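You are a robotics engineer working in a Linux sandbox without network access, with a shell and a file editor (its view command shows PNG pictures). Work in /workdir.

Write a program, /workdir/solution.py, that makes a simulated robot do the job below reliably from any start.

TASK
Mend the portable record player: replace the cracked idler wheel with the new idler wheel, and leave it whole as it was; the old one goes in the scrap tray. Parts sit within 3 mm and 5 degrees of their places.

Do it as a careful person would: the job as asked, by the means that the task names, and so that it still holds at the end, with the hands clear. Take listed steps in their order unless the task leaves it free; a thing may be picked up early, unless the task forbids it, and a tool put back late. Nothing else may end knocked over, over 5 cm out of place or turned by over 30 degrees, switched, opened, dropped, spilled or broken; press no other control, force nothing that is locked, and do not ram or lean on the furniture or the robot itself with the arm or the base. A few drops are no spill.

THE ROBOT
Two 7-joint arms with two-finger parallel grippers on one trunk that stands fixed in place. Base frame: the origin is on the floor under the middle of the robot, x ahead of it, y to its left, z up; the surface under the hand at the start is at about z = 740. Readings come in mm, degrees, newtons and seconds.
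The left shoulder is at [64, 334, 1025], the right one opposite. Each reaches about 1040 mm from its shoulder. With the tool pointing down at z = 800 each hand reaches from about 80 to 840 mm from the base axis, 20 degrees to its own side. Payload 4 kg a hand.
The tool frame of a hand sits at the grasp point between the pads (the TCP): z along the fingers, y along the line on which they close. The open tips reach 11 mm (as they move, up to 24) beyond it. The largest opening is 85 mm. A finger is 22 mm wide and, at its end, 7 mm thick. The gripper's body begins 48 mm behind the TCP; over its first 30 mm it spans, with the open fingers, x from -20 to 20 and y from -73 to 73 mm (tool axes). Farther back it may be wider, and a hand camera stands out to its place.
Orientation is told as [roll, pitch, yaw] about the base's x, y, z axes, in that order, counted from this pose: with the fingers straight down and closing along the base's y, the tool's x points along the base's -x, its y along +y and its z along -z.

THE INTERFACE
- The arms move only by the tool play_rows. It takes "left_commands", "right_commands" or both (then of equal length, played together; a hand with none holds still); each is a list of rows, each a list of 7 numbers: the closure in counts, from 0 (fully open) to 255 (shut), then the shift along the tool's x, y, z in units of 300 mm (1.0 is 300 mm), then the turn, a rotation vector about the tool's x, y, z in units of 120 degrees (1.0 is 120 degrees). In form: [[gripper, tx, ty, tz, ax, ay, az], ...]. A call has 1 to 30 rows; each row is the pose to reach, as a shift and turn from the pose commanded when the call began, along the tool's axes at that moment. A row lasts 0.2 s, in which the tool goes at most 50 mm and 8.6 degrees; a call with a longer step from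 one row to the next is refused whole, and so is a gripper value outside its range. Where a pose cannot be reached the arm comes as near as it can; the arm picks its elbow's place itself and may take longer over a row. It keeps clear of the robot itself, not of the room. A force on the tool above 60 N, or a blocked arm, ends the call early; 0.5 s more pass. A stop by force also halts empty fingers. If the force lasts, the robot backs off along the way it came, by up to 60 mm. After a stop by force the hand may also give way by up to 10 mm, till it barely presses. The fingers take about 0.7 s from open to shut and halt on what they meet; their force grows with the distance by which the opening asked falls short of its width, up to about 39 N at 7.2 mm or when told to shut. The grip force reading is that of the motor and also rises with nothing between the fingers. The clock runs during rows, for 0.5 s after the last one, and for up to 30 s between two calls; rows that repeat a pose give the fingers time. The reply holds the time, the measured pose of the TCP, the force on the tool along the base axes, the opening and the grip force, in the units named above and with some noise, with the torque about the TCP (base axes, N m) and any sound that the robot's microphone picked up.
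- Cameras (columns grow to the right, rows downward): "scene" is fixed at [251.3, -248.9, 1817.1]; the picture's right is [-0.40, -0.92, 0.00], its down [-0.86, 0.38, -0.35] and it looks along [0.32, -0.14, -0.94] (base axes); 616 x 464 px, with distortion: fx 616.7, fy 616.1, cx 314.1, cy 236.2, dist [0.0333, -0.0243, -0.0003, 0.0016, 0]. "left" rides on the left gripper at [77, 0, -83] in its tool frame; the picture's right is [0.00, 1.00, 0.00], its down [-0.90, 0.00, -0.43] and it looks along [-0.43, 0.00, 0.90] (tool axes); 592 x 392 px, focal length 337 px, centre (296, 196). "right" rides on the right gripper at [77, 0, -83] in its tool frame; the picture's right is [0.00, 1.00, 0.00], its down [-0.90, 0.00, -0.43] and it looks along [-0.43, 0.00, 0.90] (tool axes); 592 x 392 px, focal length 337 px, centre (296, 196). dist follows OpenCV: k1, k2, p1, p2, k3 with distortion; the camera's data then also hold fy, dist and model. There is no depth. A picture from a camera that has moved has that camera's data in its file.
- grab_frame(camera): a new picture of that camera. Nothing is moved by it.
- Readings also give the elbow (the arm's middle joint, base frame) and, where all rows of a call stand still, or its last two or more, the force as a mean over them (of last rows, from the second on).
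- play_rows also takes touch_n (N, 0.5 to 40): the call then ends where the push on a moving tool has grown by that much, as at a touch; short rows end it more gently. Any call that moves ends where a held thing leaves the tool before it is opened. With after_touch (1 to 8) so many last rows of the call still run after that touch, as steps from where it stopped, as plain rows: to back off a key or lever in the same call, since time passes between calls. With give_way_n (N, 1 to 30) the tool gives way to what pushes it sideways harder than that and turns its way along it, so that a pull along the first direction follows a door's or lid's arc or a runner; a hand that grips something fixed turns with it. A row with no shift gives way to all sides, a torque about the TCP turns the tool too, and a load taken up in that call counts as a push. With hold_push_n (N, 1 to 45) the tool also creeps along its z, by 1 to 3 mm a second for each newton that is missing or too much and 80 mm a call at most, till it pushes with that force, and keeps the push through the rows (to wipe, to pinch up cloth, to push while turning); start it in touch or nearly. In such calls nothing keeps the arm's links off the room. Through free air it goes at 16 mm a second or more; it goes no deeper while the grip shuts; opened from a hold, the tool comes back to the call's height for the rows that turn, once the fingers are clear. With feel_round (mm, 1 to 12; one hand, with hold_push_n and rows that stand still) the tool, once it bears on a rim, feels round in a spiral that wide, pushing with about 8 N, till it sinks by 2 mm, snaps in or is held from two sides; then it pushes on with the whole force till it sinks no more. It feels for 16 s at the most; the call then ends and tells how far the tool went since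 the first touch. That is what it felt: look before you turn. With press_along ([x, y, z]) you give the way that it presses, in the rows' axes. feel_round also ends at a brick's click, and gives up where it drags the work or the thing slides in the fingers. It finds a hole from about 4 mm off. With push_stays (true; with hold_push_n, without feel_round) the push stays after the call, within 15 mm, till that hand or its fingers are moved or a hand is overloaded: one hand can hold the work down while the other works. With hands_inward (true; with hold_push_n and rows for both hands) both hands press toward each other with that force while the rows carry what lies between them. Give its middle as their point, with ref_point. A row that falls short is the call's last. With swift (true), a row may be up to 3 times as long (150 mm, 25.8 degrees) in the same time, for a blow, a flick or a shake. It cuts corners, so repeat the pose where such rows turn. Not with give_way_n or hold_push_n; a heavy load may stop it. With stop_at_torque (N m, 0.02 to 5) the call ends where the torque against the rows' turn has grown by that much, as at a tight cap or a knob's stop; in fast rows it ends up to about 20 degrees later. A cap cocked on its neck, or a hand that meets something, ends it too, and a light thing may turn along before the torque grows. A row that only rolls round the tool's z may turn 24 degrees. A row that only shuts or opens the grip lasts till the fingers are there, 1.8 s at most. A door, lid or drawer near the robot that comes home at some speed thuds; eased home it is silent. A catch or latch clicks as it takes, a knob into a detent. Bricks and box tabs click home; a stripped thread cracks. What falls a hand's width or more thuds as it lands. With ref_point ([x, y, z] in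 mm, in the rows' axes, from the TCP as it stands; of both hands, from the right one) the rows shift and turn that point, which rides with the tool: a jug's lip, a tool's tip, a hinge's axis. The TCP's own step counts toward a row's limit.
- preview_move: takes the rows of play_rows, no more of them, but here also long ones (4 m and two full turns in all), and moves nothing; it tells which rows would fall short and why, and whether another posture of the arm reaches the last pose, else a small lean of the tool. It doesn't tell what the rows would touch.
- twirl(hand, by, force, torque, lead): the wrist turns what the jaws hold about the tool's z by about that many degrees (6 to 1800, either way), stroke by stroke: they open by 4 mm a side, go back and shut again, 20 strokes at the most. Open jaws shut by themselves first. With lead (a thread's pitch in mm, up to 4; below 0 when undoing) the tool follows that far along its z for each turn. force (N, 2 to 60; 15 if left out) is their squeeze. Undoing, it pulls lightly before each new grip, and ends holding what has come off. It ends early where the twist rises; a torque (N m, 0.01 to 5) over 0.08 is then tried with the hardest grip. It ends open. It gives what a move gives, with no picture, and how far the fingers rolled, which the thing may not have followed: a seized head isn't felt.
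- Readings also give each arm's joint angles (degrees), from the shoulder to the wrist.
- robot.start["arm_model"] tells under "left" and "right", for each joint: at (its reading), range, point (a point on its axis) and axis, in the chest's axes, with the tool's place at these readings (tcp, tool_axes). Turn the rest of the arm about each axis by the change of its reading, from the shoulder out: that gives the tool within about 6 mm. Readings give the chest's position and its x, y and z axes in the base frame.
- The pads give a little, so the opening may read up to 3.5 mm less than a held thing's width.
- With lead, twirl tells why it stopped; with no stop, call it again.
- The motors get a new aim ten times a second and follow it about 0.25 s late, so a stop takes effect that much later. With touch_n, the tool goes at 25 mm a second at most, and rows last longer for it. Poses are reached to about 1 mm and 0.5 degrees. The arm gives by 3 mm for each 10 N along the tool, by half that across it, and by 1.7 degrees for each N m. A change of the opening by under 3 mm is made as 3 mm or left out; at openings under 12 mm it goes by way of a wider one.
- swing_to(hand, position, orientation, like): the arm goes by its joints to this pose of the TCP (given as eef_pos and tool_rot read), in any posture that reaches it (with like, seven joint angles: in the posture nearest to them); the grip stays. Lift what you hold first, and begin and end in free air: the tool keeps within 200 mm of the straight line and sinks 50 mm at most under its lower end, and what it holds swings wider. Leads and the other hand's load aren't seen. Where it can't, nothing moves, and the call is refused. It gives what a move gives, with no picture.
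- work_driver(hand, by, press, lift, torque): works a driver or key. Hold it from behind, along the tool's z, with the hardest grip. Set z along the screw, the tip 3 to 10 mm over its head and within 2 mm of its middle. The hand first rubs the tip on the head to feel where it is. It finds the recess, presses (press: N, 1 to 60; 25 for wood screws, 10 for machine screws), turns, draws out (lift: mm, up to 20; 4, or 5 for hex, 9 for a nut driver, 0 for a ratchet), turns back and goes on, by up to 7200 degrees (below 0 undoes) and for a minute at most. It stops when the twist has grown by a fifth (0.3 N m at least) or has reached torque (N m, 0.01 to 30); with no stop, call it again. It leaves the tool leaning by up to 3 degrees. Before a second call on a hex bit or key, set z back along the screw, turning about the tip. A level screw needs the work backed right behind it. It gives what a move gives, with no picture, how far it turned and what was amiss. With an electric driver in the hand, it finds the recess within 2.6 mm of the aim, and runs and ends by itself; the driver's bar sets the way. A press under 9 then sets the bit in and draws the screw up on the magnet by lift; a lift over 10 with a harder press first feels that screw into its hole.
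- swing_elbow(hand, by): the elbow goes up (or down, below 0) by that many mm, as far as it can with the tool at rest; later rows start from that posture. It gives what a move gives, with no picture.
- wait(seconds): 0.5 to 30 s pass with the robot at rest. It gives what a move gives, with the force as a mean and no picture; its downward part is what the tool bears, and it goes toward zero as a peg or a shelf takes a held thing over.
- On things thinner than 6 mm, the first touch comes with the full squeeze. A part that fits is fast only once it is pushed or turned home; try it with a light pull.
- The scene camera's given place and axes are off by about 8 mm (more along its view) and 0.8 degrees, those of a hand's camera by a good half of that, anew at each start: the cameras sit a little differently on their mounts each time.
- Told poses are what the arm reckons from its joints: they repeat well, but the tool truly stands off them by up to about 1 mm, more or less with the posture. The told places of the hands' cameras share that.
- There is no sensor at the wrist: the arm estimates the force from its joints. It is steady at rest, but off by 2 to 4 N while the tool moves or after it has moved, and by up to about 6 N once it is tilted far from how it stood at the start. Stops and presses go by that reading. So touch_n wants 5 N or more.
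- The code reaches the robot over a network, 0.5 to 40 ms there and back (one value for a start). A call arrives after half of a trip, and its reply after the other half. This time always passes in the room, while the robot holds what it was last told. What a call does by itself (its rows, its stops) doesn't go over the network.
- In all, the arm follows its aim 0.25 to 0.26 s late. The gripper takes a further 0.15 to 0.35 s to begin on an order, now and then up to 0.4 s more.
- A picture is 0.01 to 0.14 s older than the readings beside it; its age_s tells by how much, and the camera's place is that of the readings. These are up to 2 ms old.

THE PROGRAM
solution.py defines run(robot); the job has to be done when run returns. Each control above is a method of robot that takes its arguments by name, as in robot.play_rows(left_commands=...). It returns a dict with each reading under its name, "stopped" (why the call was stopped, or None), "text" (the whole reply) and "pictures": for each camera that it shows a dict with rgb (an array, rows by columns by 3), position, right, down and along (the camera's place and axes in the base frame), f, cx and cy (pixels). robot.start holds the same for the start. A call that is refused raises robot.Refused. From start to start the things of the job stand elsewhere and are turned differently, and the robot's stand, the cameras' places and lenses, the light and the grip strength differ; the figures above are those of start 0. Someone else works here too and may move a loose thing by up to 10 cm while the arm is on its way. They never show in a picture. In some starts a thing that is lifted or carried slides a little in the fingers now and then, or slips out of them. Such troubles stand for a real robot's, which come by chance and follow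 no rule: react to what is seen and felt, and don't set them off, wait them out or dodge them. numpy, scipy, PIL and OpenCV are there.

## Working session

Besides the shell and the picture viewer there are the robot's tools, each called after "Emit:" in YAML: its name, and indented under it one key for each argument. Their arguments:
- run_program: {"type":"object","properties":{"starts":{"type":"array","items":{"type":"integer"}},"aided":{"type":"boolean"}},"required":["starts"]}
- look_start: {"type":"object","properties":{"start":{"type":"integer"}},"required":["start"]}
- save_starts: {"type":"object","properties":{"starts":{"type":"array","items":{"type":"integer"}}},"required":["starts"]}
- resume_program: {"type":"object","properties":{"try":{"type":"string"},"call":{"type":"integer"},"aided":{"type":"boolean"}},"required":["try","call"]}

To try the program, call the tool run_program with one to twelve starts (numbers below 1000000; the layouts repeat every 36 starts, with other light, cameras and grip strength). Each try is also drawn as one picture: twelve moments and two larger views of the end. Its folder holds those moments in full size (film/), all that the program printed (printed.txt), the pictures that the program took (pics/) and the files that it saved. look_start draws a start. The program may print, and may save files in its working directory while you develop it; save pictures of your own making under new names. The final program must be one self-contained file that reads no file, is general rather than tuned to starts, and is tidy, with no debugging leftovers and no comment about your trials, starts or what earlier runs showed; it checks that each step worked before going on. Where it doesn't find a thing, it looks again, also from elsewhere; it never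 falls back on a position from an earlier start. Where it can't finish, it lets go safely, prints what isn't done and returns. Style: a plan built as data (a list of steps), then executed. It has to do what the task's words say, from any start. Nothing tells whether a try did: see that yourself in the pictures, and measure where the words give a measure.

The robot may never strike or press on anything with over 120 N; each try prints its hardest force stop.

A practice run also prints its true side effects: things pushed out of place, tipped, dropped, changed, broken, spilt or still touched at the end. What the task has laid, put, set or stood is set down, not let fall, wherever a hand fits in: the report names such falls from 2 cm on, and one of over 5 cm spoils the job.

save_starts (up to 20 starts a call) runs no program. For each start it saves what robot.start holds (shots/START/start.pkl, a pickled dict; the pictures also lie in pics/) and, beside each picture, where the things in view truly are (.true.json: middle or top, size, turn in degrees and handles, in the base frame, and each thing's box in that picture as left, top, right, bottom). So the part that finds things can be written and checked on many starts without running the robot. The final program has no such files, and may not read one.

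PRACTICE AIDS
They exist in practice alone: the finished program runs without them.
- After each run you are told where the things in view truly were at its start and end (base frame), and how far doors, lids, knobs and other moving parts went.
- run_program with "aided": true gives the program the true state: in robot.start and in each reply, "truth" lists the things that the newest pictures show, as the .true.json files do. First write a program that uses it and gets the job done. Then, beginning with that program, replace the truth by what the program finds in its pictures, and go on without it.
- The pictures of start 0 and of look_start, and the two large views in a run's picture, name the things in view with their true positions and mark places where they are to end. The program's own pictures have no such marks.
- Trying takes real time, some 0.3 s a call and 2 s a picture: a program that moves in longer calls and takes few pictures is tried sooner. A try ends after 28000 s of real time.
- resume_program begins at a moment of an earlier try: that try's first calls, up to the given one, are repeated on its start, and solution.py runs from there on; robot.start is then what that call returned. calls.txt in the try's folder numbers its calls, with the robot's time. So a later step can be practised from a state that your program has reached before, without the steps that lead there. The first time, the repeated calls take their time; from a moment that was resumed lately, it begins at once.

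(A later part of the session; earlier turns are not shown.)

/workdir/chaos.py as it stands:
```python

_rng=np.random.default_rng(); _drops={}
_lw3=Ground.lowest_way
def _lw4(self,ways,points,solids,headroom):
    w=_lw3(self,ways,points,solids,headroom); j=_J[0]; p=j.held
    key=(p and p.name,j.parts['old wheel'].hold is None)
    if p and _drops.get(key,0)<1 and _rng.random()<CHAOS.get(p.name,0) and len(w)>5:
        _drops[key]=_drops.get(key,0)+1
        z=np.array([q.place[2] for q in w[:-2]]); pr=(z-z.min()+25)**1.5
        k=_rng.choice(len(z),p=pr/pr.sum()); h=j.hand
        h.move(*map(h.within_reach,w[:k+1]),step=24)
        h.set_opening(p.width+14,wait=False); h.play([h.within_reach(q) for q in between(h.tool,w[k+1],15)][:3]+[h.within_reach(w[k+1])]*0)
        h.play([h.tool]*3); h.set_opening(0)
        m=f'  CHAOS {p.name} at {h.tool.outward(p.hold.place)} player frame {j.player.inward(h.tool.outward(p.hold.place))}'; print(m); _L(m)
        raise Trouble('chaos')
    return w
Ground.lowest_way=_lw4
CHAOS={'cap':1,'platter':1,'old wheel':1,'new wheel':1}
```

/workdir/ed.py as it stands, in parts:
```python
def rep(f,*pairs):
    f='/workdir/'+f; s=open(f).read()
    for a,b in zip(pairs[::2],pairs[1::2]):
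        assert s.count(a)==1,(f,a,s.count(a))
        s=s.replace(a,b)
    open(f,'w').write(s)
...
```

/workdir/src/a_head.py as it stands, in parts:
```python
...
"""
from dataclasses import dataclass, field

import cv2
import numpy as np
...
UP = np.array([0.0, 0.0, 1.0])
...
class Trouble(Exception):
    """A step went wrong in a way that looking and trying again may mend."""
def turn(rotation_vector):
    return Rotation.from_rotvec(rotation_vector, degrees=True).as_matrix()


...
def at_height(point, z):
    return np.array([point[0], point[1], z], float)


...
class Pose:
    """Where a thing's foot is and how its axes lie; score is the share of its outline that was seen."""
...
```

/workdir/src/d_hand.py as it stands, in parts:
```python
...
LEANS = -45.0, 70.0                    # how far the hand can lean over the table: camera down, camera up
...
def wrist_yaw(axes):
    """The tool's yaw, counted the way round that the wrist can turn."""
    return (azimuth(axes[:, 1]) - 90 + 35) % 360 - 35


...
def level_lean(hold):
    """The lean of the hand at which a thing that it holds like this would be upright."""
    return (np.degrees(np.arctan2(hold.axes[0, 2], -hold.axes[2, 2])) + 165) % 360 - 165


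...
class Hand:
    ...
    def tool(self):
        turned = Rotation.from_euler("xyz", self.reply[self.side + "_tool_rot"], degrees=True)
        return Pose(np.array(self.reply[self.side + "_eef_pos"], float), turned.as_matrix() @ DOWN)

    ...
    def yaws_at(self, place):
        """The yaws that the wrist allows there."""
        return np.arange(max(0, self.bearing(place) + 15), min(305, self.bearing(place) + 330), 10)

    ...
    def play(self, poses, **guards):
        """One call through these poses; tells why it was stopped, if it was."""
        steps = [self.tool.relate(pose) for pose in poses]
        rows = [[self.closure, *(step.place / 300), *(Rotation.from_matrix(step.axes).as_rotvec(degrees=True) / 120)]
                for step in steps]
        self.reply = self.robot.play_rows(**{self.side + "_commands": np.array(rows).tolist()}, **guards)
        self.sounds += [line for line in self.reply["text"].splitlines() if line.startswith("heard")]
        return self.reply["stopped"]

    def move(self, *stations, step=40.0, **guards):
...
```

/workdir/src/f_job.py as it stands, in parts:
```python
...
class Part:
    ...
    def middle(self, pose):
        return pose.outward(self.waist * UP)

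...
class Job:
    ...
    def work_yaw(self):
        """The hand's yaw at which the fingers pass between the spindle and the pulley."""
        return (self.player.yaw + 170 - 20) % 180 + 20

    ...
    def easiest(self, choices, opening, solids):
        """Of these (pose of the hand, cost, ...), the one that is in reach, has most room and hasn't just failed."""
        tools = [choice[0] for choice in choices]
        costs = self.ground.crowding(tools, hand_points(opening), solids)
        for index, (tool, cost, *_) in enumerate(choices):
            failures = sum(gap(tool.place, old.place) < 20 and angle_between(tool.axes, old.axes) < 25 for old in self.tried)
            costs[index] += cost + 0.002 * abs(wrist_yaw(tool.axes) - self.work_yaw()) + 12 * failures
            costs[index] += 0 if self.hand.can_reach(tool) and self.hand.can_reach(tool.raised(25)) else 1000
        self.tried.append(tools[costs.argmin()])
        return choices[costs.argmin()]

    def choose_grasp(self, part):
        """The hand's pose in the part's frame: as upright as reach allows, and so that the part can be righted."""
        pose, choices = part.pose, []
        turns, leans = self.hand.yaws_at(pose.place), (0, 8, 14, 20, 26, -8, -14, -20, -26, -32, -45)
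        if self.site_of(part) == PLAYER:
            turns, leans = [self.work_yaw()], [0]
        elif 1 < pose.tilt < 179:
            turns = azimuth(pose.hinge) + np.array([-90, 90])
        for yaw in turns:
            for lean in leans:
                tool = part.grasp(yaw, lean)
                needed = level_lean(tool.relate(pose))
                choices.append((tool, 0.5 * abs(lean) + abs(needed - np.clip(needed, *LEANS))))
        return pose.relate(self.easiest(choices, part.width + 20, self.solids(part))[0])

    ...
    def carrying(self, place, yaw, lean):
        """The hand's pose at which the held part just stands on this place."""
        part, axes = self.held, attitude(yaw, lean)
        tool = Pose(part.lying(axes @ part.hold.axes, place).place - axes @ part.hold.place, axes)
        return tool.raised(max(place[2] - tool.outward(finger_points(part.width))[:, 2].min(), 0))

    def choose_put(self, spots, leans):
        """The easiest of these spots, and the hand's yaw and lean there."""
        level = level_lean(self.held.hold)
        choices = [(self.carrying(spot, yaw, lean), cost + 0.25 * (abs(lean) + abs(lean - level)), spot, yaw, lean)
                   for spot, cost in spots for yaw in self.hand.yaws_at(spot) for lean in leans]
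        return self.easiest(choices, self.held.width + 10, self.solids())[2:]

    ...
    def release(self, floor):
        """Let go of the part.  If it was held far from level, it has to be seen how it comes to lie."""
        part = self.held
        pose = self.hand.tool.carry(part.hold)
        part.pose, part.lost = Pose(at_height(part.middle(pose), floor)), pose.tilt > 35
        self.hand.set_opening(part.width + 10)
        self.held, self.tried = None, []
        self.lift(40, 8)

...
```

```bash
cd /workdir && cat > /tmp/p.py <<'E'
from ed import *
rep('src/d_hand.py','''        return self.reply["stopped"]
''','''        if "left the tool" in (self.reply["stopped"] or ""):
            raise Trouble("the part has slipped out of the fingers")
        return self.reply["stopped"]
''')
rep('src/f_job.py','''costs[index] += cost + 0.002 * abs(wrist_yaw(tool.axes) - self.work_yaw()) + 12 * failures''','''costs[index] += cost + 12 * failures''',
'''        pose, choices = part.pose, []
        turns, leans = self.hand.yaws_at(pose.place), (0, 8, 14, 20, 26, -8, -14, -20, -26, -32, -45)
''','''        pose, choices = part.pose, []
        own_yaw = (self.work_yaw() + pose.yaw) % 360            # taken like this, it goes back as it was turned
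        turns, leans = [own_yaw, *self.hand.yaws_at(pose.place)], (0, 8, 14, 20, 26, -8, -14, -20, -26, -32, -45)
''',
'''                choices.append((tool, 0.5 * abs(lean) + abs(needed - np.clip(needed, *LEANS))))
''','''                cost = 0.5 * abs(lean) + abs(needed - np.clip(needed, *LEANS)) + 0.02 * abs(yaw - own_yaw)
                choices.append((tool, cost))
''',
'''        level = level_lean(self.held.hold)
        choices = [(self.carrying(spot, yaw, lean), cost + 0.25 * (abs(lean) + abs(lean - level)), spot, yaw, lean)
                   for spot, cost in spots for yaw in self.hand.yaws_at(spot) for lean in leans]
''','''        level, choices = level_lean(self.held.hold), []
        for (spot, cost), lean in product(spots, leans):
            for yaw in self.hand.yaws_at(spot):
                effort = 0.25 * (abs(lean) + abs(lean - level)) + 0.002 * abs(yaw - self.work_yaw())
                choices.append((self.carrying(spot, yaw, lean), cost + effort, spot, yaw, lean))
''',
'''part.pose, part.lost = Pose(at_height(part.middle(pose), floor)), pose.tilt > 35''',
'''part.pose, part.lost = Pose(at_height(part.middle(pose), floor), turn(pose.yaw * UP)), pose.tilt > 35''')
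rep('src/a_head.py','from dataclasses import dataclass, field\n','from dataclasses import dataclass, field\nfrom itertools import product\n')
E
python3 -c "exec(open('/tmp/p.py').read())" && ./mk.sh chaos.py
```

```text
1354 final.py
```

Emit:
run_program:
  starts: [16,18,55,56]
  aided: true

```text
start 16: the program ran to its end; ended at 1319 s after 519 calls; force stops 0; side effects: none; picture: runs/019_start16/film.png
truly, at the start (base frame, mm): portable record player middle [615.0, -445.0, 801.0], turned -91.0 degrees; new idler wheel middle [579.0, -176.0, 746.0], turned 121.0 degrees; silver platter middle [621.0, -405.0, 835.0], turned -91.0 degrees; spindle cap middle [621.0, -405.0, 861.0], turned -91.0 degrees; idler scrap top [601.0, -715.0, 744.0], turned -88.0 degrees; scrap tray middle [601.0, -715.0, 755.0], turned -88.0 degrees
truly, at the end (base frame, mm): 
0.5  264.8 -114.5] tilt 0/90
  inspect cap lost [ 594.5 -286.8  856. ] err [  50.5  264.8 -114.5] tilt 0/90
  inspect cap lost [ 594.5 -286.8  856. ] err [  50.5  264.8 -114.5] tilt 0/90
  inspect cap  [646.  -14.6 750.9] err [ 0.2  1.1 -0.9] tilt 90/90
  CHAOS platter at [ 566.9 -244.7  831. ] player frame [-159.9  -57.5   91.1]
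lift the platter off and lay it aside: chaos
  inspect platter  [ 557.3 -259.3  787.7] err [ 1.   1.1 -0.1] tilt 26/26
  !  ['heard: thud']
  CHAOS old wheel at [ 566.4 -628.5  843.1] player frame [223.9 -48.5 103.2]
put the old wheel in the scrap tray: chaos
  inspect old wheel  [ 576.1 -621.6  752.9] 
put the old wheel in the scrap tray: the old wheel isn't where it was
  inspect old wheel  [ 576.3 -621.7  752.9] 
put the old wheel in the scrap tray: the old wheel isn't where it was
  inspect old wheel  [ 576.3 -621.7  752.9] 
  slid old wheel [ 0.3 -0.8 -0.5] 0.1
  inspect old wheel  [ 596.8 -717.7  756.9] 
  CHAOS new wheel at [ 543.9 -294.2  830.5] player frame [-109.8  -79.3   90.6]
fit the new wheel: chaos
  inspect new wheel  [ 544.6 -239.8  752.9] 
  slid new wheel [ 0.4  0.2 -2.8] 0.1
fit the new wheel: the new wheel sat askew in the hand and has to be taken afresh
  inspect new wheel  [ 427.3 -219.   739.9] err [ 0.7  0.  -0.4] tilt 0/0
  ! stopped in row 3 (right hand): it sank and bears again, or is held from two sides; the commanded pose is now the measure ['the right tool went since the first touch: [-0.1, 0.2, -11.6]']
  CHAOS platter at [ 617.8 -333.1  880.3] player frame [-72.8  -4.4 140.4]
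put the platter back: chaos
  inspect platter  [ 618.1 -246.1  781. ] err [0.6 1.  1. ] tilt 29/30
put the cap back: the cap isn't where it was
  inspect cap  [ 716.7 -202.6  739.9] err [ 1.3  1.6 -0.4] tilt 0/0
  CHAOS cap at [ 620.6 -406.1  880.1] player frame [  0.2   0.2 140.2]
put the cap back: chaos
  inspect cap lost [ 620.6 -406.1  880.1] 
  inspect cap  [ 598.5 -352.1  857.9] err [ 0.5  1.1 -0.4] tilt 180/180
put the cap back: the cap sat askew in the hand and has to be taken afresh
  inspect cap  [ 687.  -209.3  741.9] err [ 0.6  0.1 -0.3] tilt 10/90
put the cap back: the cap isn't where it was
  inspect cap  [ 695.1 -207.7  749.9] err [ 1.2  0.5 -3.3] tilt 67/90
put the cap back: the cap isn't where it was
  inspect cap  [ 657.5 -157.7  751. ] err [-0.   0.8 -0.9] tilt 91/90
put the cap back: the cap sat askew in the hand and has to be taken afresh
The player is mended and whole; the old wheel is in the scrap tray.

start 18: the program ran to its end; ended at 1184 s after 460 calls; force stops 0; side effects: none; picture: runs/019_start18/film.png
truly, at the start (base frame, mm): portable record player middle [604.0, -411.0, 801.0], turned -119.0 degrees; new idler wheel middle [616.0, -137.0, 746.0], turned -124.0 degrees; silver platter middle [627.0, -378.0, 835.0], turned -119.0 degrees; spindle cap middle [627.0, -378.0, 861.0], turned -119.0 degrees; idler scrap top [730.0, -739.0, 744.0], turned -53.0 degrees
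truly, at the end (base frame, mm): portable record player middle [604.0, -411.0, 801.0], turned -119.0 degrees; new idler wheel middle [573.0, -394.0, 825.0], turned -104.0 degrees; silver platter middle [627.0, -378.0, 835.0], turned -133.0 degrees; spindle cap middle [627.0, -378.0, 861.0], turned -92.0 degrees; cracked idler wheel middle [738.0, -738.0, 750.0], turned 144.0 degrees; idler scrap top [730.0, -739.0, 744.0], turned -53.0 degrees; leaflet middle [936.0, -334.0, 873.0], turned -86.0 degrees
  CHAOS cap at [ 589.7 -281.5  856.2] player frame [-66.2 -79.5 115.9]
pull the cap off and lay it aside: chaos
  inspect cap  [ 591.8 -284.4  815.3] err [ 0.2 -0.6 -1.8] tilt 0/0
pull the cap off and lay it aside: the cap isn't where it was
  inspect cap  [ 592.  -284.4  815.3] err [-0.  -0.6 -1.8] tilt 0/0
  CHAOS platter at [ 575.3 -458.4  880.3] player frame [ 95.9  -7.2 140. ]
lift the platter off and lay it aside: chaos
  inspect platter  [ 577.9 -456.8  850.1] err [-0.5 -0.7  0.2] tilt 10/10
  CHAOS old wheel at [ 675.  -514.5  831.3] player frame [ 97.2 107.2  91. ]
put the old wheel in the scrap tray: chaos
  inspect old wheel  [ 740.9 -549.3  753.3] 
  inspect old wheel  [ 738.2 -737.5  757.3] err [-0.2 -0.5 -0.8] tilt 180/180
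  CHAOS new wheel at [ 605.2 -208.5  831.2] player frame [-137.7 -101.    90.9]
fit the new wheel: chaos
  inspect new wheel  [ 572.8 -193.2  753.3] 
fit the new wheel: the fingers didn't get the new wheel
  inspect new wheel  [ 573.1 -193.   753.3] 
fit the new wheel: the fingers didn't get the new wheel
  inspect new wheel  [ 573.5 -192.9  753.3] 
fit the new wheel: the new wheel sat askew in the hand and has to be taken afresh
  inspect new wheel lost [ 488.2 -143.6  740.3] err [ 9.8 -3.4 15.2] tilt 0/90
  inspect new wheel lost [ 488.2 -143.6  740.3] err [ 9.8 -3.4 15.2] tilt 0/90
  inspect new wheel lost [ 488.2 -143.6  740.3] err [ 9.8 -3.4 15.2] tilt 0/90
  inspect new wheel  [ 497.5 -140.1  762.3] err [-0.4 -0.5 -0.3] tilt 90/90
fit the new wheel: the new wheel sat askew in the hand and has to be taken afresh
  CHAOS platter at [ 514.5 -574.8  879.7] player frame [227.2  -4.6 139.4]
put the platter back: chaos
  inspect platter  [ 505.8 -597.8  778.5] err [-0.2 -0.5  0.3] tilt 26/27
  slid platter [-0.1 -0.1 -0.7] 0.3
  CHAOS cap at [ 612.3 -259.3  856.9] player frame [-96.5 -70.3 116.6]
put the cap back: chaos
  inspect cap  [ 610.4 -255.2  815.3] err [-0.4 -0.8 -1.8] tilt 0/0
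The player is mended and whole; the old wheel is in the scrap tray.

start 55: the program ran to its end; ended at 759 s after 334 calls; force stops 0; side effects: none; picture: runs/019_start55/film.png
truly, at the start (base frame, mm): portable record player middle [595.0, -424.0, 801.0], turned -109.0 degrees; new idler wheel middle [647.0, -145.0, 746.0], turned -109.0 degrees; silver platter middle [612.0, -387.0, 835.0], turned -109.0 degrees; spindle cap middle [612.0, -387.0, 861.0], turned -109.0 degrees; idler scrap top [724.0, -723.0, 744.0], turned -70.0 degrees
truly, at the end (base frame, mm): portable record player middle [593.0, -423.0, 801.0], turned -109.0 degrees; new idler wheel middle [561.0, -412.0, 825.0], turned -140.0 degrees; silver platter middle [611.0, -387.0, 835.0], turned -142.0 degrees; spindle cap middle [611.0, -387.0, 861.0], turned -155.0 degrees; cracked idler wheel middle [724.0, -723.0, 750.0], turned -106.0 degrees; idler scrap top [724.0, -723.0, 744.0], turned -70.0 degrees; leaflet middle [946.0, -414.0, 873.0], turned -92.0 degrees
  CHAOS cap at [ 598.4 -378.1  879.6] player frame [ -4.9 -16.7 139.7]
pull the cap off and lay it aside: chaos
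  inspect cap  [ 561.1 -359.1  857.9] err [-0.1  0.1 -0.4] tilt 180/180
  inspect cap  [ 470.  -195.7  750.9] err [-0.2  0.2 -0.9] tilt 90/90
pull the cap off and lay it aside: the cap doesn't lie right on the table
  CHAOS platter at [ 585.7 -277.1  879.9] player frame [-96.2 -61.5 140. ]
lift the platter off and lay it aside: chaos
  inspect platter  [ 586.4 -236.   782.6] err [-0.6  0.5  0.7] tilt 30/31
  slid platter [ 0.5  0.2 -0.6] 0.9
  CHAOS old wheel at [ 732.2 -573.7  790.8] player frame [136.7 173.4  50.9]
put the old wheel in the scrap tray: chaos
  inspect old wheel  [ 734.9 -561.7  739.9] err [ 0.1  0.7 -0.4] tilt 0/0
  CHAOS new wheel at [ 562.9 -338.8  853.4] player frame [-30.5 -63.  113.5]
fit the new wheel: chaos
  inspect new wheel  [ 562.6 -332.2  814.9] err [-0.6  0.2 -1.4] tilt 0/0
  CHAOS platter at [ 602.2 -350.6  879.3] player frame [-32.1 -22.  139.4]
put the platter back: chaos
  inspect platter  [ 609.5 -317.1  824.8] err [-0.2  0.3 -0. ] tilt 18/17
  CHAOS cap at [ 590.7 -360.3  880.2] player frame [-19.1 -29.7 140.3]
put the cap back: chaos
  inspect cap  [ 576.5 -364.9  840.9] err [-0.5 -0.1 -0.4] tilt 0/0
The player is mended and whole; the old wheel is in the scrap tray.

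start 56: the program ran to its end; ended at 821 s after 349 calls; force stops 0; side effects: none; picture: runs/019_start56/film.png
truly, at the start (base frame, mm): portable record player middle [556.0, -397.0, 801.0], turned -103.0 degrees; new idler wheel middle [723.0, -115.0, 746.0], turned 37.0 degrees; silver platter middle [570.0, -359.0, 835.0], turned -103.0 degrees; spindle cap middle [570.0, -359.0, 861.0], turned -103.0 degrees; idler scrap top [596.0, -712.0, 744.0], turned -100.0 degrees
truly, at the end (base frame, mm): portable record player middle [556.0, -397.0, 801.0], turned -103.0 degrees; new idler wheel middle [522.0, -388.0, 825.0], turned 28.0 degrees; silver platter middle [570.0, -358.0, 835.0], turned -105.0 degrees; spindle cap middle [570.0, -359.0, 861.0], turned -65.0 degrees; cracked idler wheel middle [581.0, -717.0, 750.0], turned 28.0 degrees; idler scrap top [596.0, -712.0, 744.0], turned -100.0 degrees; leaflet middle [863.0, -454.0, 873.0], turned -77.0 degrees
  CHAOS cap at [ 502.5 -281.4  855.9] player frame [-60.1 -83.4 116. ]
pull the cap off and lay it aside: chaos
  inspect cap  [ 506.6 -284.1  814.9] err [-0.6  0.1 -1.4] tilt 0/0
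pull the cap off and lay it aside: the cap isn't where it was
  inspect cap  [ 506.5 -283.9  814.9] err [-0.5 -0.1 -1.4] tilt 0/0
  CHAOS platter at [ 562.6 -284.8  879.8] player frame [-70.5 -24.1 139.9]
lift the platter off and lay it aside: chaos
  inspect platter  [ 566.9 -289.   824.6] err [-0.1  0.   0.2] tilt 17/17
  CHAOS old wheel at [ 512.2 -523.2  880. ] player frame [173.  -18.3 140.1]
put the old wheel in the scrap tray: chaos
  inspect old wheel  [ 481.6 -658.4  752.9] 
  inspect old wheel  [ 581.  -716.9  756.9] err [ 0.  -0.1 -0.4] tilt 180/180
  CHAOS new wheel at [ 567.  -327.7  879.6] player frame [-29.8 -10.  139.7]
fit the new wheel: chaos
  inspect new wheel  [ 569.1 -321.7  814.9] err [-0.1 -0.3 -1.4] tilt 0/0
  CHAOS platter at [ 570.4 -359.2  880.1] player frame [  0.    0.6 140.2]
put the platter back: chaos
  inspect platter  [ 572.6 -343.1  842. ] err [-0.5  0.  -1.1] tilt 18/18
  !  ['heard: thud']
  CHAOS cap at [ 545.  -220.2  830.8] player frame [-129.4  -56.1   90.9]
put the cap back: chaos
  inspect cap  [ 542.1 -211.4  739.9] err [-0.1  0.4 -0.4] tilt 0/0
put the cap back: the cap sat askew in the hand and has to be taken afresh
The player is mended and whole; the old wheel is in the scrap tray.
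```

```bash
cd /workdir && head -20 runs/019_start16/printed.txt | cut -c1-200; grep -nE "^  (>|X) (follow|take|inspect|search)|^     (cap|old wheel|new wheel) |chosen|CHAOS|\[\(array" runs/019_start16/log.txt | cut -c1-220 | sed -n 1,90p
```

```text
  CHAOS cap at [ 594.5 -286.7  856. ] player frame [-118.5  -28.8  116.1]
pull the cap off and lay it aside: chaos
  inspect cap lost [ 594.5 -286.8  856. ] err [  50.5  264.8 -114.5] tilt 0/90
  inspect cap lost [ 594.5 -286.8  856. ] err [  50.5  264.8 -114.5] tilt 0/90
  inspect cap lost [ 594.5 -286.8  856. ] err [  50.5  264.8 -114.5] tilt 0/90
  inspect cap  [646.  -14.6 750.9] err [ 0.2  1.1 -0.9] tilt 90/90
  CHAOS platter at [ 566.9 -244.7  831. ] player frame [-159.9  -57.5   91.1]
lift the platter off and lay it aside: chaos
  inspect platter  [ 557.3 -259.3  787.7] err [ 1.   1.1 -0.1] tilt 26/26
  !  ['heard: thud']
  CHAOS old wheel at [ 566.4 -628.5  843.1] player frame [223.9 -48.5 103.2]
put the old wheel in the scrap tray: chaos
  inspect old wheel  [ 576.1 -621.6  752.9] 
put the old wheel in the scrap tray: the old wheel isn't where it was
  inspect old wheel  [ 576.3 -621.7  752.9] 
put the old wheel in the scrap tray: the old wheel isn't where it was
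  inspect old wheel  [ 576.3 -621.7  752.9] 
  slid old wheel [ 0.3 -0.8 -0.5] 0.1
  inspect old wheel  [ 596.8 -717.7  756.9] 
  CHAOS new wheel at [ 543.9 -294.2  830.5] player frame [-109.8  -79.3   90.6]
47:  > take cap
50:     chosen [ 620.4 -405.9  879.8] yaw 79 lean 0 
53:  > follow cap
55:     cap [ 620.5 -406.   852.9] 0.88  err [ 0.5  1.  -0.4] tilt 0/0
57:  > follow cap
59:     cap [ 620.5 -406.   852.9] 0.78  err [ 0.5  1.  -0.4] tilt 0/0
67:     chosen [ 688. -208.  767.] yaw 56 lean 0 
73:  CHAOS cap at [ 594.5 -286.7  856. ] player frame [-118.5  -28.8  116.1]
82:  > search cap
90:  > follow_player
92:     [(array([ 674.1, -522.5,  850.4]), 46, np.float64(0.67)), (array([ 615.5, -336.2,  847.7]), 91, np.float64(0.51)), (array([ 684.3, -297.7,  804.1]), 93, np.float64(0.49)), (array([ 547.1, -384.1,  836.5]), 103, n
93:  > inspect cap
103:     cap [ 594.5 -286.8  856. ] 0.78 lost err [  50.5  264.8 -114.5] tilt 0/90
104:  > inspect cap
115:     cap [ 594.5 -286.8  856. ] 0.78 lost err [  50.5  264.8 -114.5] tilt 0/90
116:  > inspect cap
127:     cap [ 594.5 -286.8  856. ] 0.78 lost err [  50.5  264.8 -114.5] tilt 0/90
142:     [(array([643.7, -23.1, 753.3]), 23, np.float64(0.89)), (array([ 683. , -550.8,  812.5]), 30, np.float64(0.58)), (array([ 505.5, -325.2,  821.6]), 78, np.float64(0.47)), (array([ 502.9, -368.5,  819.1]), 73, np.f
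143:  > inspect cap
153:     cap [646.  -14.6 750.9] 0.0  err [ 0.2  1.1 -0.9] tilt 90/90
154:  > take cap
157:     chosen [644.2 -27.  770.6] yaw 82 lean -20 
160:  > follow cap
162:     cap [646.1 -14.9 750.9] 1.0  err [ 0.1  1.3 -0.9] tilt 90/90
164:  > follow cap
166:     cap [646.2 -14.8 750.9] 1.0  err [ 0.   1.3 -0.9] tilt 90/90
174:     chosen [ 682.2 -189.   758.5] yaw 106 lean 70 
184:  > follow cap
186:     cap [ 689.  -204.9  739.9] 1.0  err [-0.   0.9 -0.4] tilt 0/0
188:  > take platter
191:     chosen [ 620.4 -405.9  864.8] yaw 79 lean 0 
194:  > follow platter
198:  > follow platter
208:     chosen [487.9 -12.  786.9] yaw 82 lean 0 
214:  CHAOS platter at [ 566.9 -244.7  831. ] player frame [-159.9  -57.5   91.1]
223:  > search platter
231:  > follow_player
233:     [(array([ 555. , -247.3,  811.7]), 22, np.float64(0.87))] cpu 19
234:  > inspect platter
245:  > take platter
248:     chosen [ 553.8 -239.4  830. ] yaw 280 lean -26 
252:  > follow platter
256:  > follow platter
266:     chosen [488. -12. 787.] yaw 82 lean 0 
277:  > follow platter
281:  > take old wheel
284:     chosen [ 579.4 -444.9  843. ] yaw 79 lean 0 
287:  > follow old wheel
289:     old wheel [ 579.4 -444.8  819.4] 0.98  err [ 0.6  0.8 -0.9] tilt 0/0
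291:  > follow old wheel
293:     old wheel [ 579.7 -444.6  819.4] 0.99  err [ 0.3  0.6 -0.9] tilt 0/0
301:     chosen [ 599.5 -715.6  767. ] yaw 30 lean 0 
307:  CHAOS old wheel at [ 566.4 -628.5  843.1] player frame [223.9 -48.5 103.2]
316:  > search old wheel
324:  > follow_player
326:     [(array([ 575.8, -621.9,  749.9]), 3, np.float64(0.76)), (array([ 640.6, -750.9,  783.9]), 67, np.float64(0.4)), (array([ 570.7, -774.9,  765.1]), 55, np.float64(0.39))] cpu 30
327:  > inspect old wheel
337:     old wheel [ 576.1 -621.6  752.9] 0.0  
338:  > take old wheel
341:     chosen [ 576.1 -627.   766.2] yaw 90 lean -32 
344:  > follow old wheel
346:     old wheel [ 576.4 -622.   752.9] 0.68  
348:  > follow old wheel
350:  X follow the old wheel isn't where it was
351:     old wheel [ 576.4 -622.   752.9] 0.68 lost 
352:  X take the old wheel isn't where it was
358:  > search old wheel
366:  > follow_player
368:     [(array([ 575.6, -622.1,  749.7]), 173, np.float64(0.76)), (array([ 544.6, -673.8,  756.4]), 88, np.float64(0.47)), (array([ 630. , -766. ,  779.3]), 52, np.float64(0.41)), (array([ 572.1, -773.6,  768.6]), 54, 
369:  > inspect old wheel
379:     old wheel [ 576.3 -621.7  752.9] 0.0  
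380:  > take old wheel
383:     chosen [ 576.3 -627.1  766.2] yaw 90 lean -32 
386:  > follow old wheel
388:     old wheel [ 576.5 -621.7  752.9] 0.68  
390:  > follow old wheel
392:  X follow the old wheel isn't where it was
393:     old wheel [ 576.5 -621.7  752.9] 0.68 lost 
394:  X take the old wheel isn't where it was
400:  > search old wheel
408:  > follow_player
410:     [(array([ 575.4, -622.1,  750.5]), 173, np.float64(0.76)), (array([ 544.2, -674.6,  756.9]), 88, np.float64(0.49)), (array([ 642.9, -755.1,  773.5]), 72, np.float64(0.42)), (array([ 571.7, -773.1,  768.7]), 52, 
411:  > inspect old wheel
421:     old wheel [ 576.3 -621.7  752.9] 0.0  
422:  > take old wheel
425:     chosen [ 576.5 -622.9  765. ] yaw 100 lean -8 
428:  > follow old wheel
430:     old wheel [ 576.5 -621.6  752.9] 0.79  
432:  > follow old wheel
434:     old wheel [ 576.3 -621.5  752.9] 0.78  
```

View /workdir/runs/019_start16/film.png

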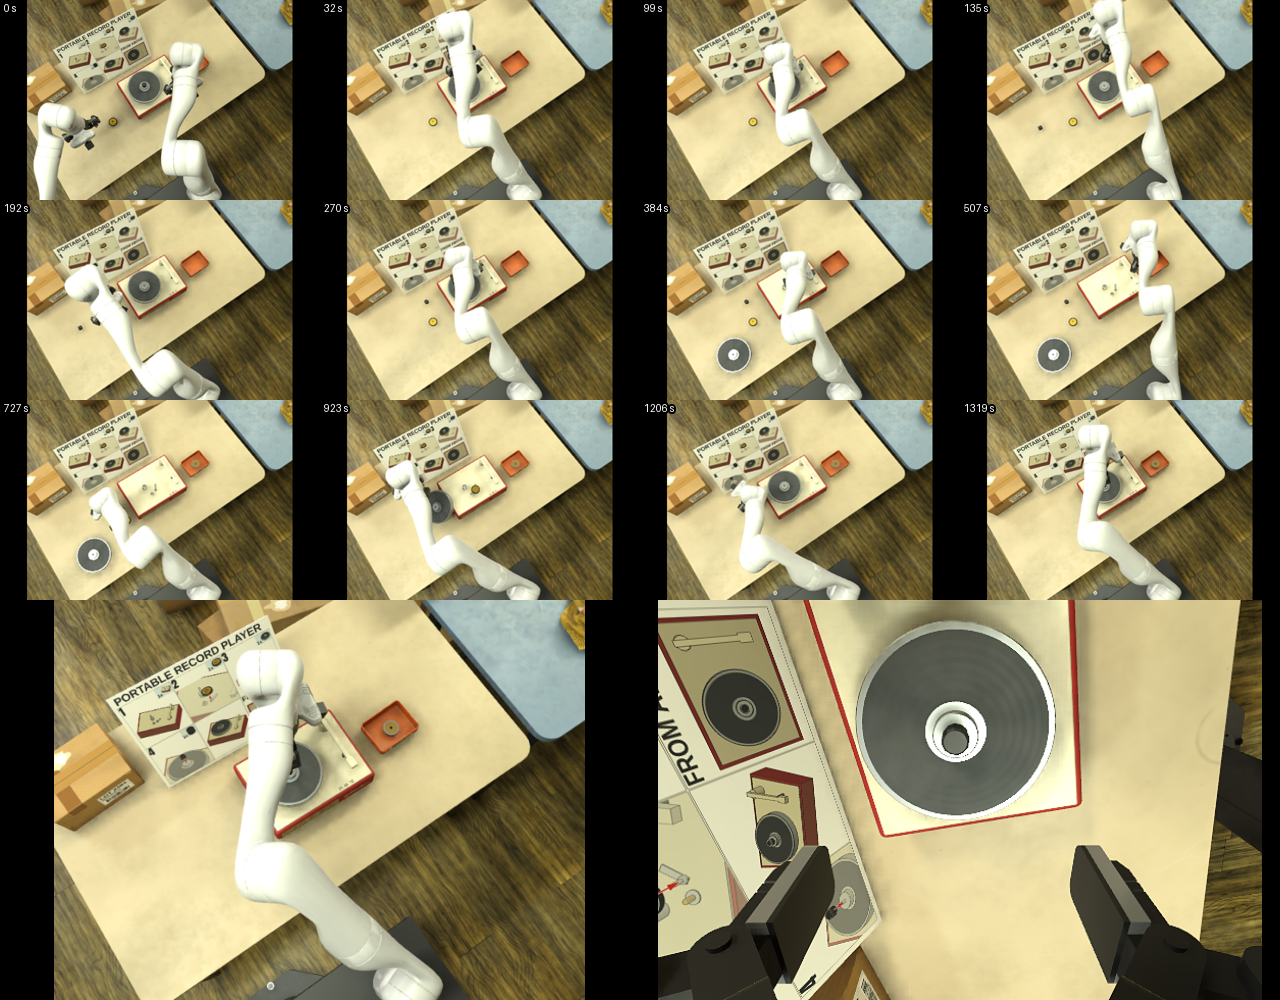

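```bash
cd /workdir && ls runs/019_start16 | grep -v x_; ls runs/019_start16/pics | wc -l; ls runs/019_start16/x_* | wc -l; tail -5 runs/019_start16/calls.txt | cut -c1-200; tail -22 runs/019_start16/log.txt | cut -c1-200; sed -n 338,352p runs/019_start16/log.txt | cut -c1-200;  grep -nE "^  (>|X) (follow|take|inspect|search)|^     (cap|old wheel|new wheel) |chosen|CHAOS|\[\(array|look" runs/019_start16/log.txt | cut -c1-220 | tail -75
```

```text
calls.txt
film
film.png
ground.pkl
log.txt
pics
printed.txt
solution.py
370
182
515 1314.2 s play_rows
516 1316.9 s play_rows
517 1317.0 s grab_frame
518 1317.0 s grab_frame
519 1318.7 s play_rows
  > bring cap player
  > feel_top [ 620.7 -405.   869.5] 8
      play 1304.7 4  [ 620.5 -403.7  901.8] 78 w 0.0 F [-1.3, -0.7, 0.7] J [ 23  55  67  74 -50  82 -61]  
      play 1306.8 14 {'touch_n': 6.0} [ 620.4 -404.8  894.6] 78 w 0.0 F [-1.2, 0.4, 1.7] J [ 23  55  67  75 -50  81 -60] stopped in row 8 (right hand): the force on t 
      play 1307.6 1 {'touch_n': 20} [ 620.5 -404.9  894.5] 78 w 0.0 F [-1.5, 0.5, 4.7] J [ 23  55  67  75 -50  81 -60]  
      play 1308.5 2 {'touch_n': 20} [ 620.4 -404.8  894.5] 78 w 0.0 F [-1.1, 0.0, 7.2] J [ 23  55  67  75 -50  80 -60]  
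      play 1309.4 2 {'touch_n': 20} [ 620.8 -404.9  894.4] 78 w 0.0 F [-1.8, 0.4, 11.6] J [ 23  55  67  75 -50  80 -60]  
      play 1310.4 2 {'touch_n': 20} [ 621.  -405.   894.5] 78 w 0.0 F [-2.9, 0.7, 16.4] J [ 23  55  67  75 -50  80 -60]  
      play 1311.3 2 {'touch_n': 20} [ 620.5 -404.9  893.4] 78 w 0.0 F [-4.3, 0.6, 19.1] J [ 23  55  67  75 -50  80 -60]  ['heard: snap']
      play 1313.2 7  [ 620.4 -404.6  920.8] 78 w 0.0 F [-0.2, 0.1, 1.5] J [ 22  53  67  72 -48  83 -62]  
  SHORT [ 620.5 -404.9  933.4] ["right joints allow a turn about the tool's z of: [120.0, -300.0]"]
      play 1314.2 2  [ 620.9 -405.1  933.7] 78 w 0.0 F [-0.5, -1.2, 0.0] J [ 22  52  67  72 -47  84 -62]  
  > check_and_withdraw
      way 21 len 4 low [183 183 183 184]
      play 1316.9 6  [ 620.2 -406.   934.8] 78 w 85.1 F [0.9, -0.7, 0.1] J [ 22  52  67  71 -47  85 -62]  
  > follow platter
      look 180 [ 620.2 -406.   934.8] 
     platter [ 620.6 -405.5  817.9] 0.79  err [0.4 0.5 0.1] tilt 0/0
  > follow cap
      look 181 [ 620.2 -406.   934.8] 
     cap [ 620.6 -405.7  852.9] 0.88  err [ 0.4  0.7 -0.4] tilt 0/0
      play 1318.7 5  [ 620.  -405.5 1040.2] 78 w 85.1 F [-1.2, -0.7, -0.2] J [ 19  47  69  57 -44  99 -68]  
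  > take old wheel
  > untwist
  > easiest 63.5
     chosen [ 576.1 -627.   766.2] yaw 90 lean -32 
      way 21 len 14 low [179 178 177 152 130 130 127 124 123 122 121 120 119  86]
      play 455.0 16  [ 576.4 -626.7  841. ] 90 w 64.1 F [-2.3, -0.4, -0.3] J [-37  68  19  37 -39 101 -41]  
  > follow old wheel
      look 63 [ 576.4 -626.7  841. ] 
     old wheel [ 576.4 -622.   752.9] 0.68  
      play 458.3 13 {'touch_n': 9} [ 576.6 -627.9  790.7] 90 w 64.1 F [-1.0, 0.2, 0.4] J [-36  71  19  40 -39  96 -38]  
  > follow old wheel
      look 64 [ 576.6 -627.9  790.7] 
  X follow the old wheel isn't where it was
     old wheel [ 576.4 -622.   752.9] 0.68 lost 
  X take the old wheel isn't where it was
868:  > follow_player
870:     [(array([ 688.8, -210.9,  749.7]), 5, np.float64(0.81)), (array([ 665.2, -297.2,  805. ]), 98, np.float64(0.69)), (array([ 546.1, -717.7,  755.4]), 14, np.float64(0.48)), (array([ 552.7, -293.5,  808.5]), 98, np
871:  > inspect cap
874:      look 153 [ 682.9 -185.  1026.9] 
877:      look 154 [ 694.8 -241.8 1026.5] 
880:      look 155 [ 656.2 -234.5  856. ] 
881:     cap [ 687.  -209.3  741.9] 0.0  err [ 0.6  0.1 -0.3] tilt 10/90
882:  > take cap
885:     chosen [ 687.2 -209.4  771.7] yaw 150 lean 16 
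888:  > follow cap
889:      look 156 [ 687.7 -209.4  846.4] 
890:  X follow the cap isn't where it was
891:     cap [ 687.  -209.3  741.9] 0.0 lost err [ 0.6  0.1 -0.3] tilt 10/90
892:  X take the cap isn't where it was
898:  > search cap
901:      look 157 [ 679.  -192.2 1039.8] 
903:      look 158 [ 654.1 -178.5 1040.5] 
905:      look 159 [ 662.8 -246.9 1039.5] 
906:  > follow_player
908:     [(array([ 687.8, -210.5,  753.3]), 72, np.float64(0.83)), (array([ 642.2, -297.4,  802.4]), 99, np.float64(0.76)), (array([ 594.7, -537.9,  843.1]), 87, np.float64(0.54)), (array([ 585.5, -568.4,  816.9]), 94, n
909:  > inspect cap
912:      look 160 [ 682.9 -183.4 1026.8] 
915:      look 161 [ 682.3 -243.2 1050.6] 
918:      look 162 [ 655.4 -234.1  855.2] 
919:     cap [ 695.1 -207.7  749.9] 0.0  err [ 1.2  0.5 -3.3] tilt 67/90
920:  > take cap
923:     chosen [ 684.1 -211.9  773. ] yaw 201 lean 20 
926:  > follow cap
927:      look 163 [ 684.5 -211.5  848.7] 
928:     cap [ 696.2 -209.4  749.9] 0.78  err [ 0.1  2.2 -3.3] tilt 67/90
930:  > follow cap
931:      look 164 [ 685.  -213.4  797.4] 
932:  X follow the cap isn't where it was
933:     cap [ 696.2 -209.4  749.9] 0.78 lost err [-28.9  47.2  -3.3] tilt 67/90
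934:  X take the cap isn't where it was
940:  > search cap
943:      look 165 [ 679.4 -194.7 1039.6] 
945:      look 166 [ 663.5 -179.1 1039.4] 
947:      look 167 [ 670.6 -246.3 1040. ] 
948:  > follow_player
950:     [(array([ 659.2, -165.8,  750.7]), 93, np.float64(0.97)), (array([ 693. , -299.2,  801.6]), 98, np.float64(0.69)), (array([ 522.3, -302.9,  759.1]), 90, np.float64(0.52)), (array([ 582.7, -575. ,  813.4]), 3, np
951:  > inspect cap
954:      look 168 [ 679.8 -131.4  831.7] 
957:      look 169 [ 689.9 -191.8  957.6] 
960:      look 170 [ 629.1 -191.4  831.4] 
961:     cap [ 657.5 -157.7  751. ] 0.0  err [-0.   0.8 -0.9] tilt 91/90
962:  > take cap
965:     chosen [ 661.2 -169.6  770.7] yaw 107 lean -20 
968:  > follow cap
969:      look 171 [ 661.1 -170.   846. ] 
970:     cap [ 657.4 -157.7  751. ] 1.0  err [ 0.1  0.8 -0.9] tilt 91/90
972:  > follow cap
973:      look 172 [ 661.6 -169.1  795.5] 
974:     cap [ 657.7 -157.5  751. ] 1.0  err [-0.2  0.6 -0.9] tilt 91/90
977:      look 173 [ 661.  -169.4  770.6] 
983:     chosen [ 682.4 -189.2  758.4] yaw 106 lean 70 
986:      look 174 [ 682.6 -189.1  783. ] held err [ 0.7 -0.1 -1.3] tilt 1/0.7
999:  > take cap
1002:     chosen [ 688.7 -207.4  766.8] yaw 57 lean 0 
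1005:  > follow cap
1006:      look 175 [ 688.2 -207.1  841.9] 
1007:     cap [ 687.6 -201.8  739.9] 1.0  err [ 0.4  0.8 -0.4] tilt 0/0
1009:  > follow cap
1010:      look 176 [ 687.5 -201.7  792.1] 
1011:     cap [ 687.5 -201.9  739.9] 0.98  err [ 0.5  0.9 -0.4] tilt 0/0
1014:      look 177 [ 687.7 -201.9  766.6] 
1020:      look 178 [ 620.4 -405.7  912.7] held err [ 0.4  0.8 -0.5] tilt 1/0.7
1028:  > follow cap
1029:      look 179 [ 620.2 -405.8  920.1] 
1030:     cap [ 620.7 -405.   852.9] 0.65  err [0.3 0.  0.6] tilt 0/0
1047:  > follow platter
1048:      look 180 [ 620.2 -406.   934.8] 
1050:  > follow cap
1051:      look 181 [ 620.2 -406.   934.8] 
1052:     cap [ 620.6 -405.7  852.9] 0.88  err [ 0.4  0.7 -0.4] tilt 0/0
```

```bash
cd /workdir && grep -n -B16 -A3 "didn't get the new" runs/019_start18/log.txt | cut -c1-200 | head -50; cat show.py
```

```text
440-  > easiest 63.5
441-     chosen [ 572.7 -185.6  765.5] yaw 270 lean -45 
442-      way 21 len 36 low [130 130 130 130 130 130 130 129 129 129 129 129 128 128 128 128 128 128 127 130 130 130 130 130 130 130 130 130 130 123 116 116  85  85  85  85]
443-      play 591.0 25  [ 563.3 -185.5  885.8] 201 w 63.2 F [1.8, -2.5, -1.2] J [ 21  64  13  38  -7 110   9]  
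444-      play 594.1 13  [ 572.8 -185.5  839.9] 271 w 63.2 F [-2.6, 0.1, -2.3] J [42 60 14 64 26 83 49]  
445-  > follow new wheel
446-      look 76 [ 572.8 -185.5  839.9] 
447-     new wheel [ 572.8 -193.3  753.3] 0.95  
448-      play 597.3 13 {'touch_n': 9} [ 572.9 -186.   790.4] 270 w 63.2 F [-1.6, 0.7, -3.4] J [41 65 13 64 25 80 47]  
449-  > follow new wheel
450-      look 77 [ 572.9 -186.   790.4] 
451-     new wheel [ 572.9 -194.   753.3] 0.9  
452-      play 599.2 7 {'touch_n': 9} [ 572.7 -185.9  765.4] 270 w 63.2 F [-0.3, 2.1, -0.7] J [41 68 13 64 25 78 46]  
453-      play 601.3 2  [ 572.9 -186.1  765.5] 271 w 44.1 F [-2.8, 0.2, -1.7] J [41 67 13 64 25 78 46]  
454-      look 78 [ 572.9 -186.1  765.5] 
455-      play 602.8 2  [ 572.9 -186.1  765.5] 271 w 63.5 F [-2.8, 0.2, -1.7] J [41 67 13 64 25 78 46]  
456:  X take the fingers didn't get the new wheel
457:  X bring the fingers didn't get the new wheel
458-  > recover
459-      play 606.1 14  [ 572.5 -186.3  935.7] 270 w 63.5 F [0.5, -0.9, -4.7] J [13 35 -5 78  4 67 72]  
460-  > untwist
--
487-  > easiest 63.5
488-     chosen [ 569.3 -186.4  765.5] yaw 301 lean -45 
489-      way 21 len 40 low [130 130 130 130 130 130 130 130 129 129 129 129 129 128 128 128 128 128 128 130 130 130 130 130 130 130 130 130 130 124 118 117  85  85  85  85  85  85  85  85]
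490-      play 669.5 25  [ 560.5 -189.5  885.6] 202 w 63.2 F [-0.7, -1.7, -1.2] J [ 22  59  14  46  -7 103  11]  
491-      play 673.4 17  [ 569.8 -186.5  840.6] 300 w 63.2 F [-1.7, 1.6, -2.4] J [47 49 12 92 44 56 51]  
492-  > follow new wheel
493-      look 85 [ 569.8 -186.5  840.6] 
494-     new wheel [ 573.  -193.   753.3] 0.99  
495-      play 676.6 13 {'touch_n': 9} [ 568.9 -186.4  789.7] 300 w 63.2 F [-1.4, 1.0, -1.7] J [47 55 13 92 45 52 47]  
496-  > follow new wheel
497-      look 86 [ 568.9 -186.4  789.7] 
498-     new wheel [ 573.6 -193.6  753.3] 0.9  
499-      play 678.6 7 {'touch_n': 9} [ 570.1 -187.5  766.1] 301 w 63.2 F [-0.7, 2.8, -0.6] J [47 57 13 92 46 50 45]  
500-      play 680.6 2  [ 570.  -187.5  766.1] 300 w 44.1 F [-0.3, 2.8, -0.7] J [47 57 13 92 46 50 45]  
501-      look 87 [ 570.  -187.5  766.1] 
502-      play 681.9 2  [ 570.  -187.5  766.1] 300 w 63.5 F [-0.4, 2.9, -0.7] J [47 57 13 92 46 50 45]  
503:  X take the fingers didn't get the new wheel
504:  X bring the fingers didn't get the new wheel
505-  > recover
506-      play 685.2 14  [ 569.8 -186.8  935.4] 301 w 63.5 F [1.6, -0.8, -1.6] J [  7  36 -15  78  10  67  98]  
507-  > untwist
from off import *
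d=glob.glob('/workdir/runs/'+sys.argv[1])[0]; sc=float(sys.argv[2]); cols=int(sys.argv[3]); T=[]
E={k:p.edges for k,p in make_parts().items()}
for n in sys.argv[4:]:
    v=X(d,int(n)); it=[]; h=v.P['held']
    for k,(p,a) in (v.P['parts'] or {}).items():
        if h and h[0]==k: it.append((E[k],v.tool.carry(Pose(h[1],h[2]))))
        else: it.append((E[k],Pose(p,a)))
    v.clear[:]=1; im=draw(v,it,sc,gamma=.8); cv2.putText(im,n,(5,20),0,.7,(0,0,255),2); T.append(im)
save(T,cols)
```

```bash
cd /workdir && python3 show.py '019_start18' 1.1 2 77 78 86 87 && cp /tmp/a.png /tmp/b.png && python3 show.py '019_start16' 1.1 2 63 64 155 179
```

```text
(no output)
```

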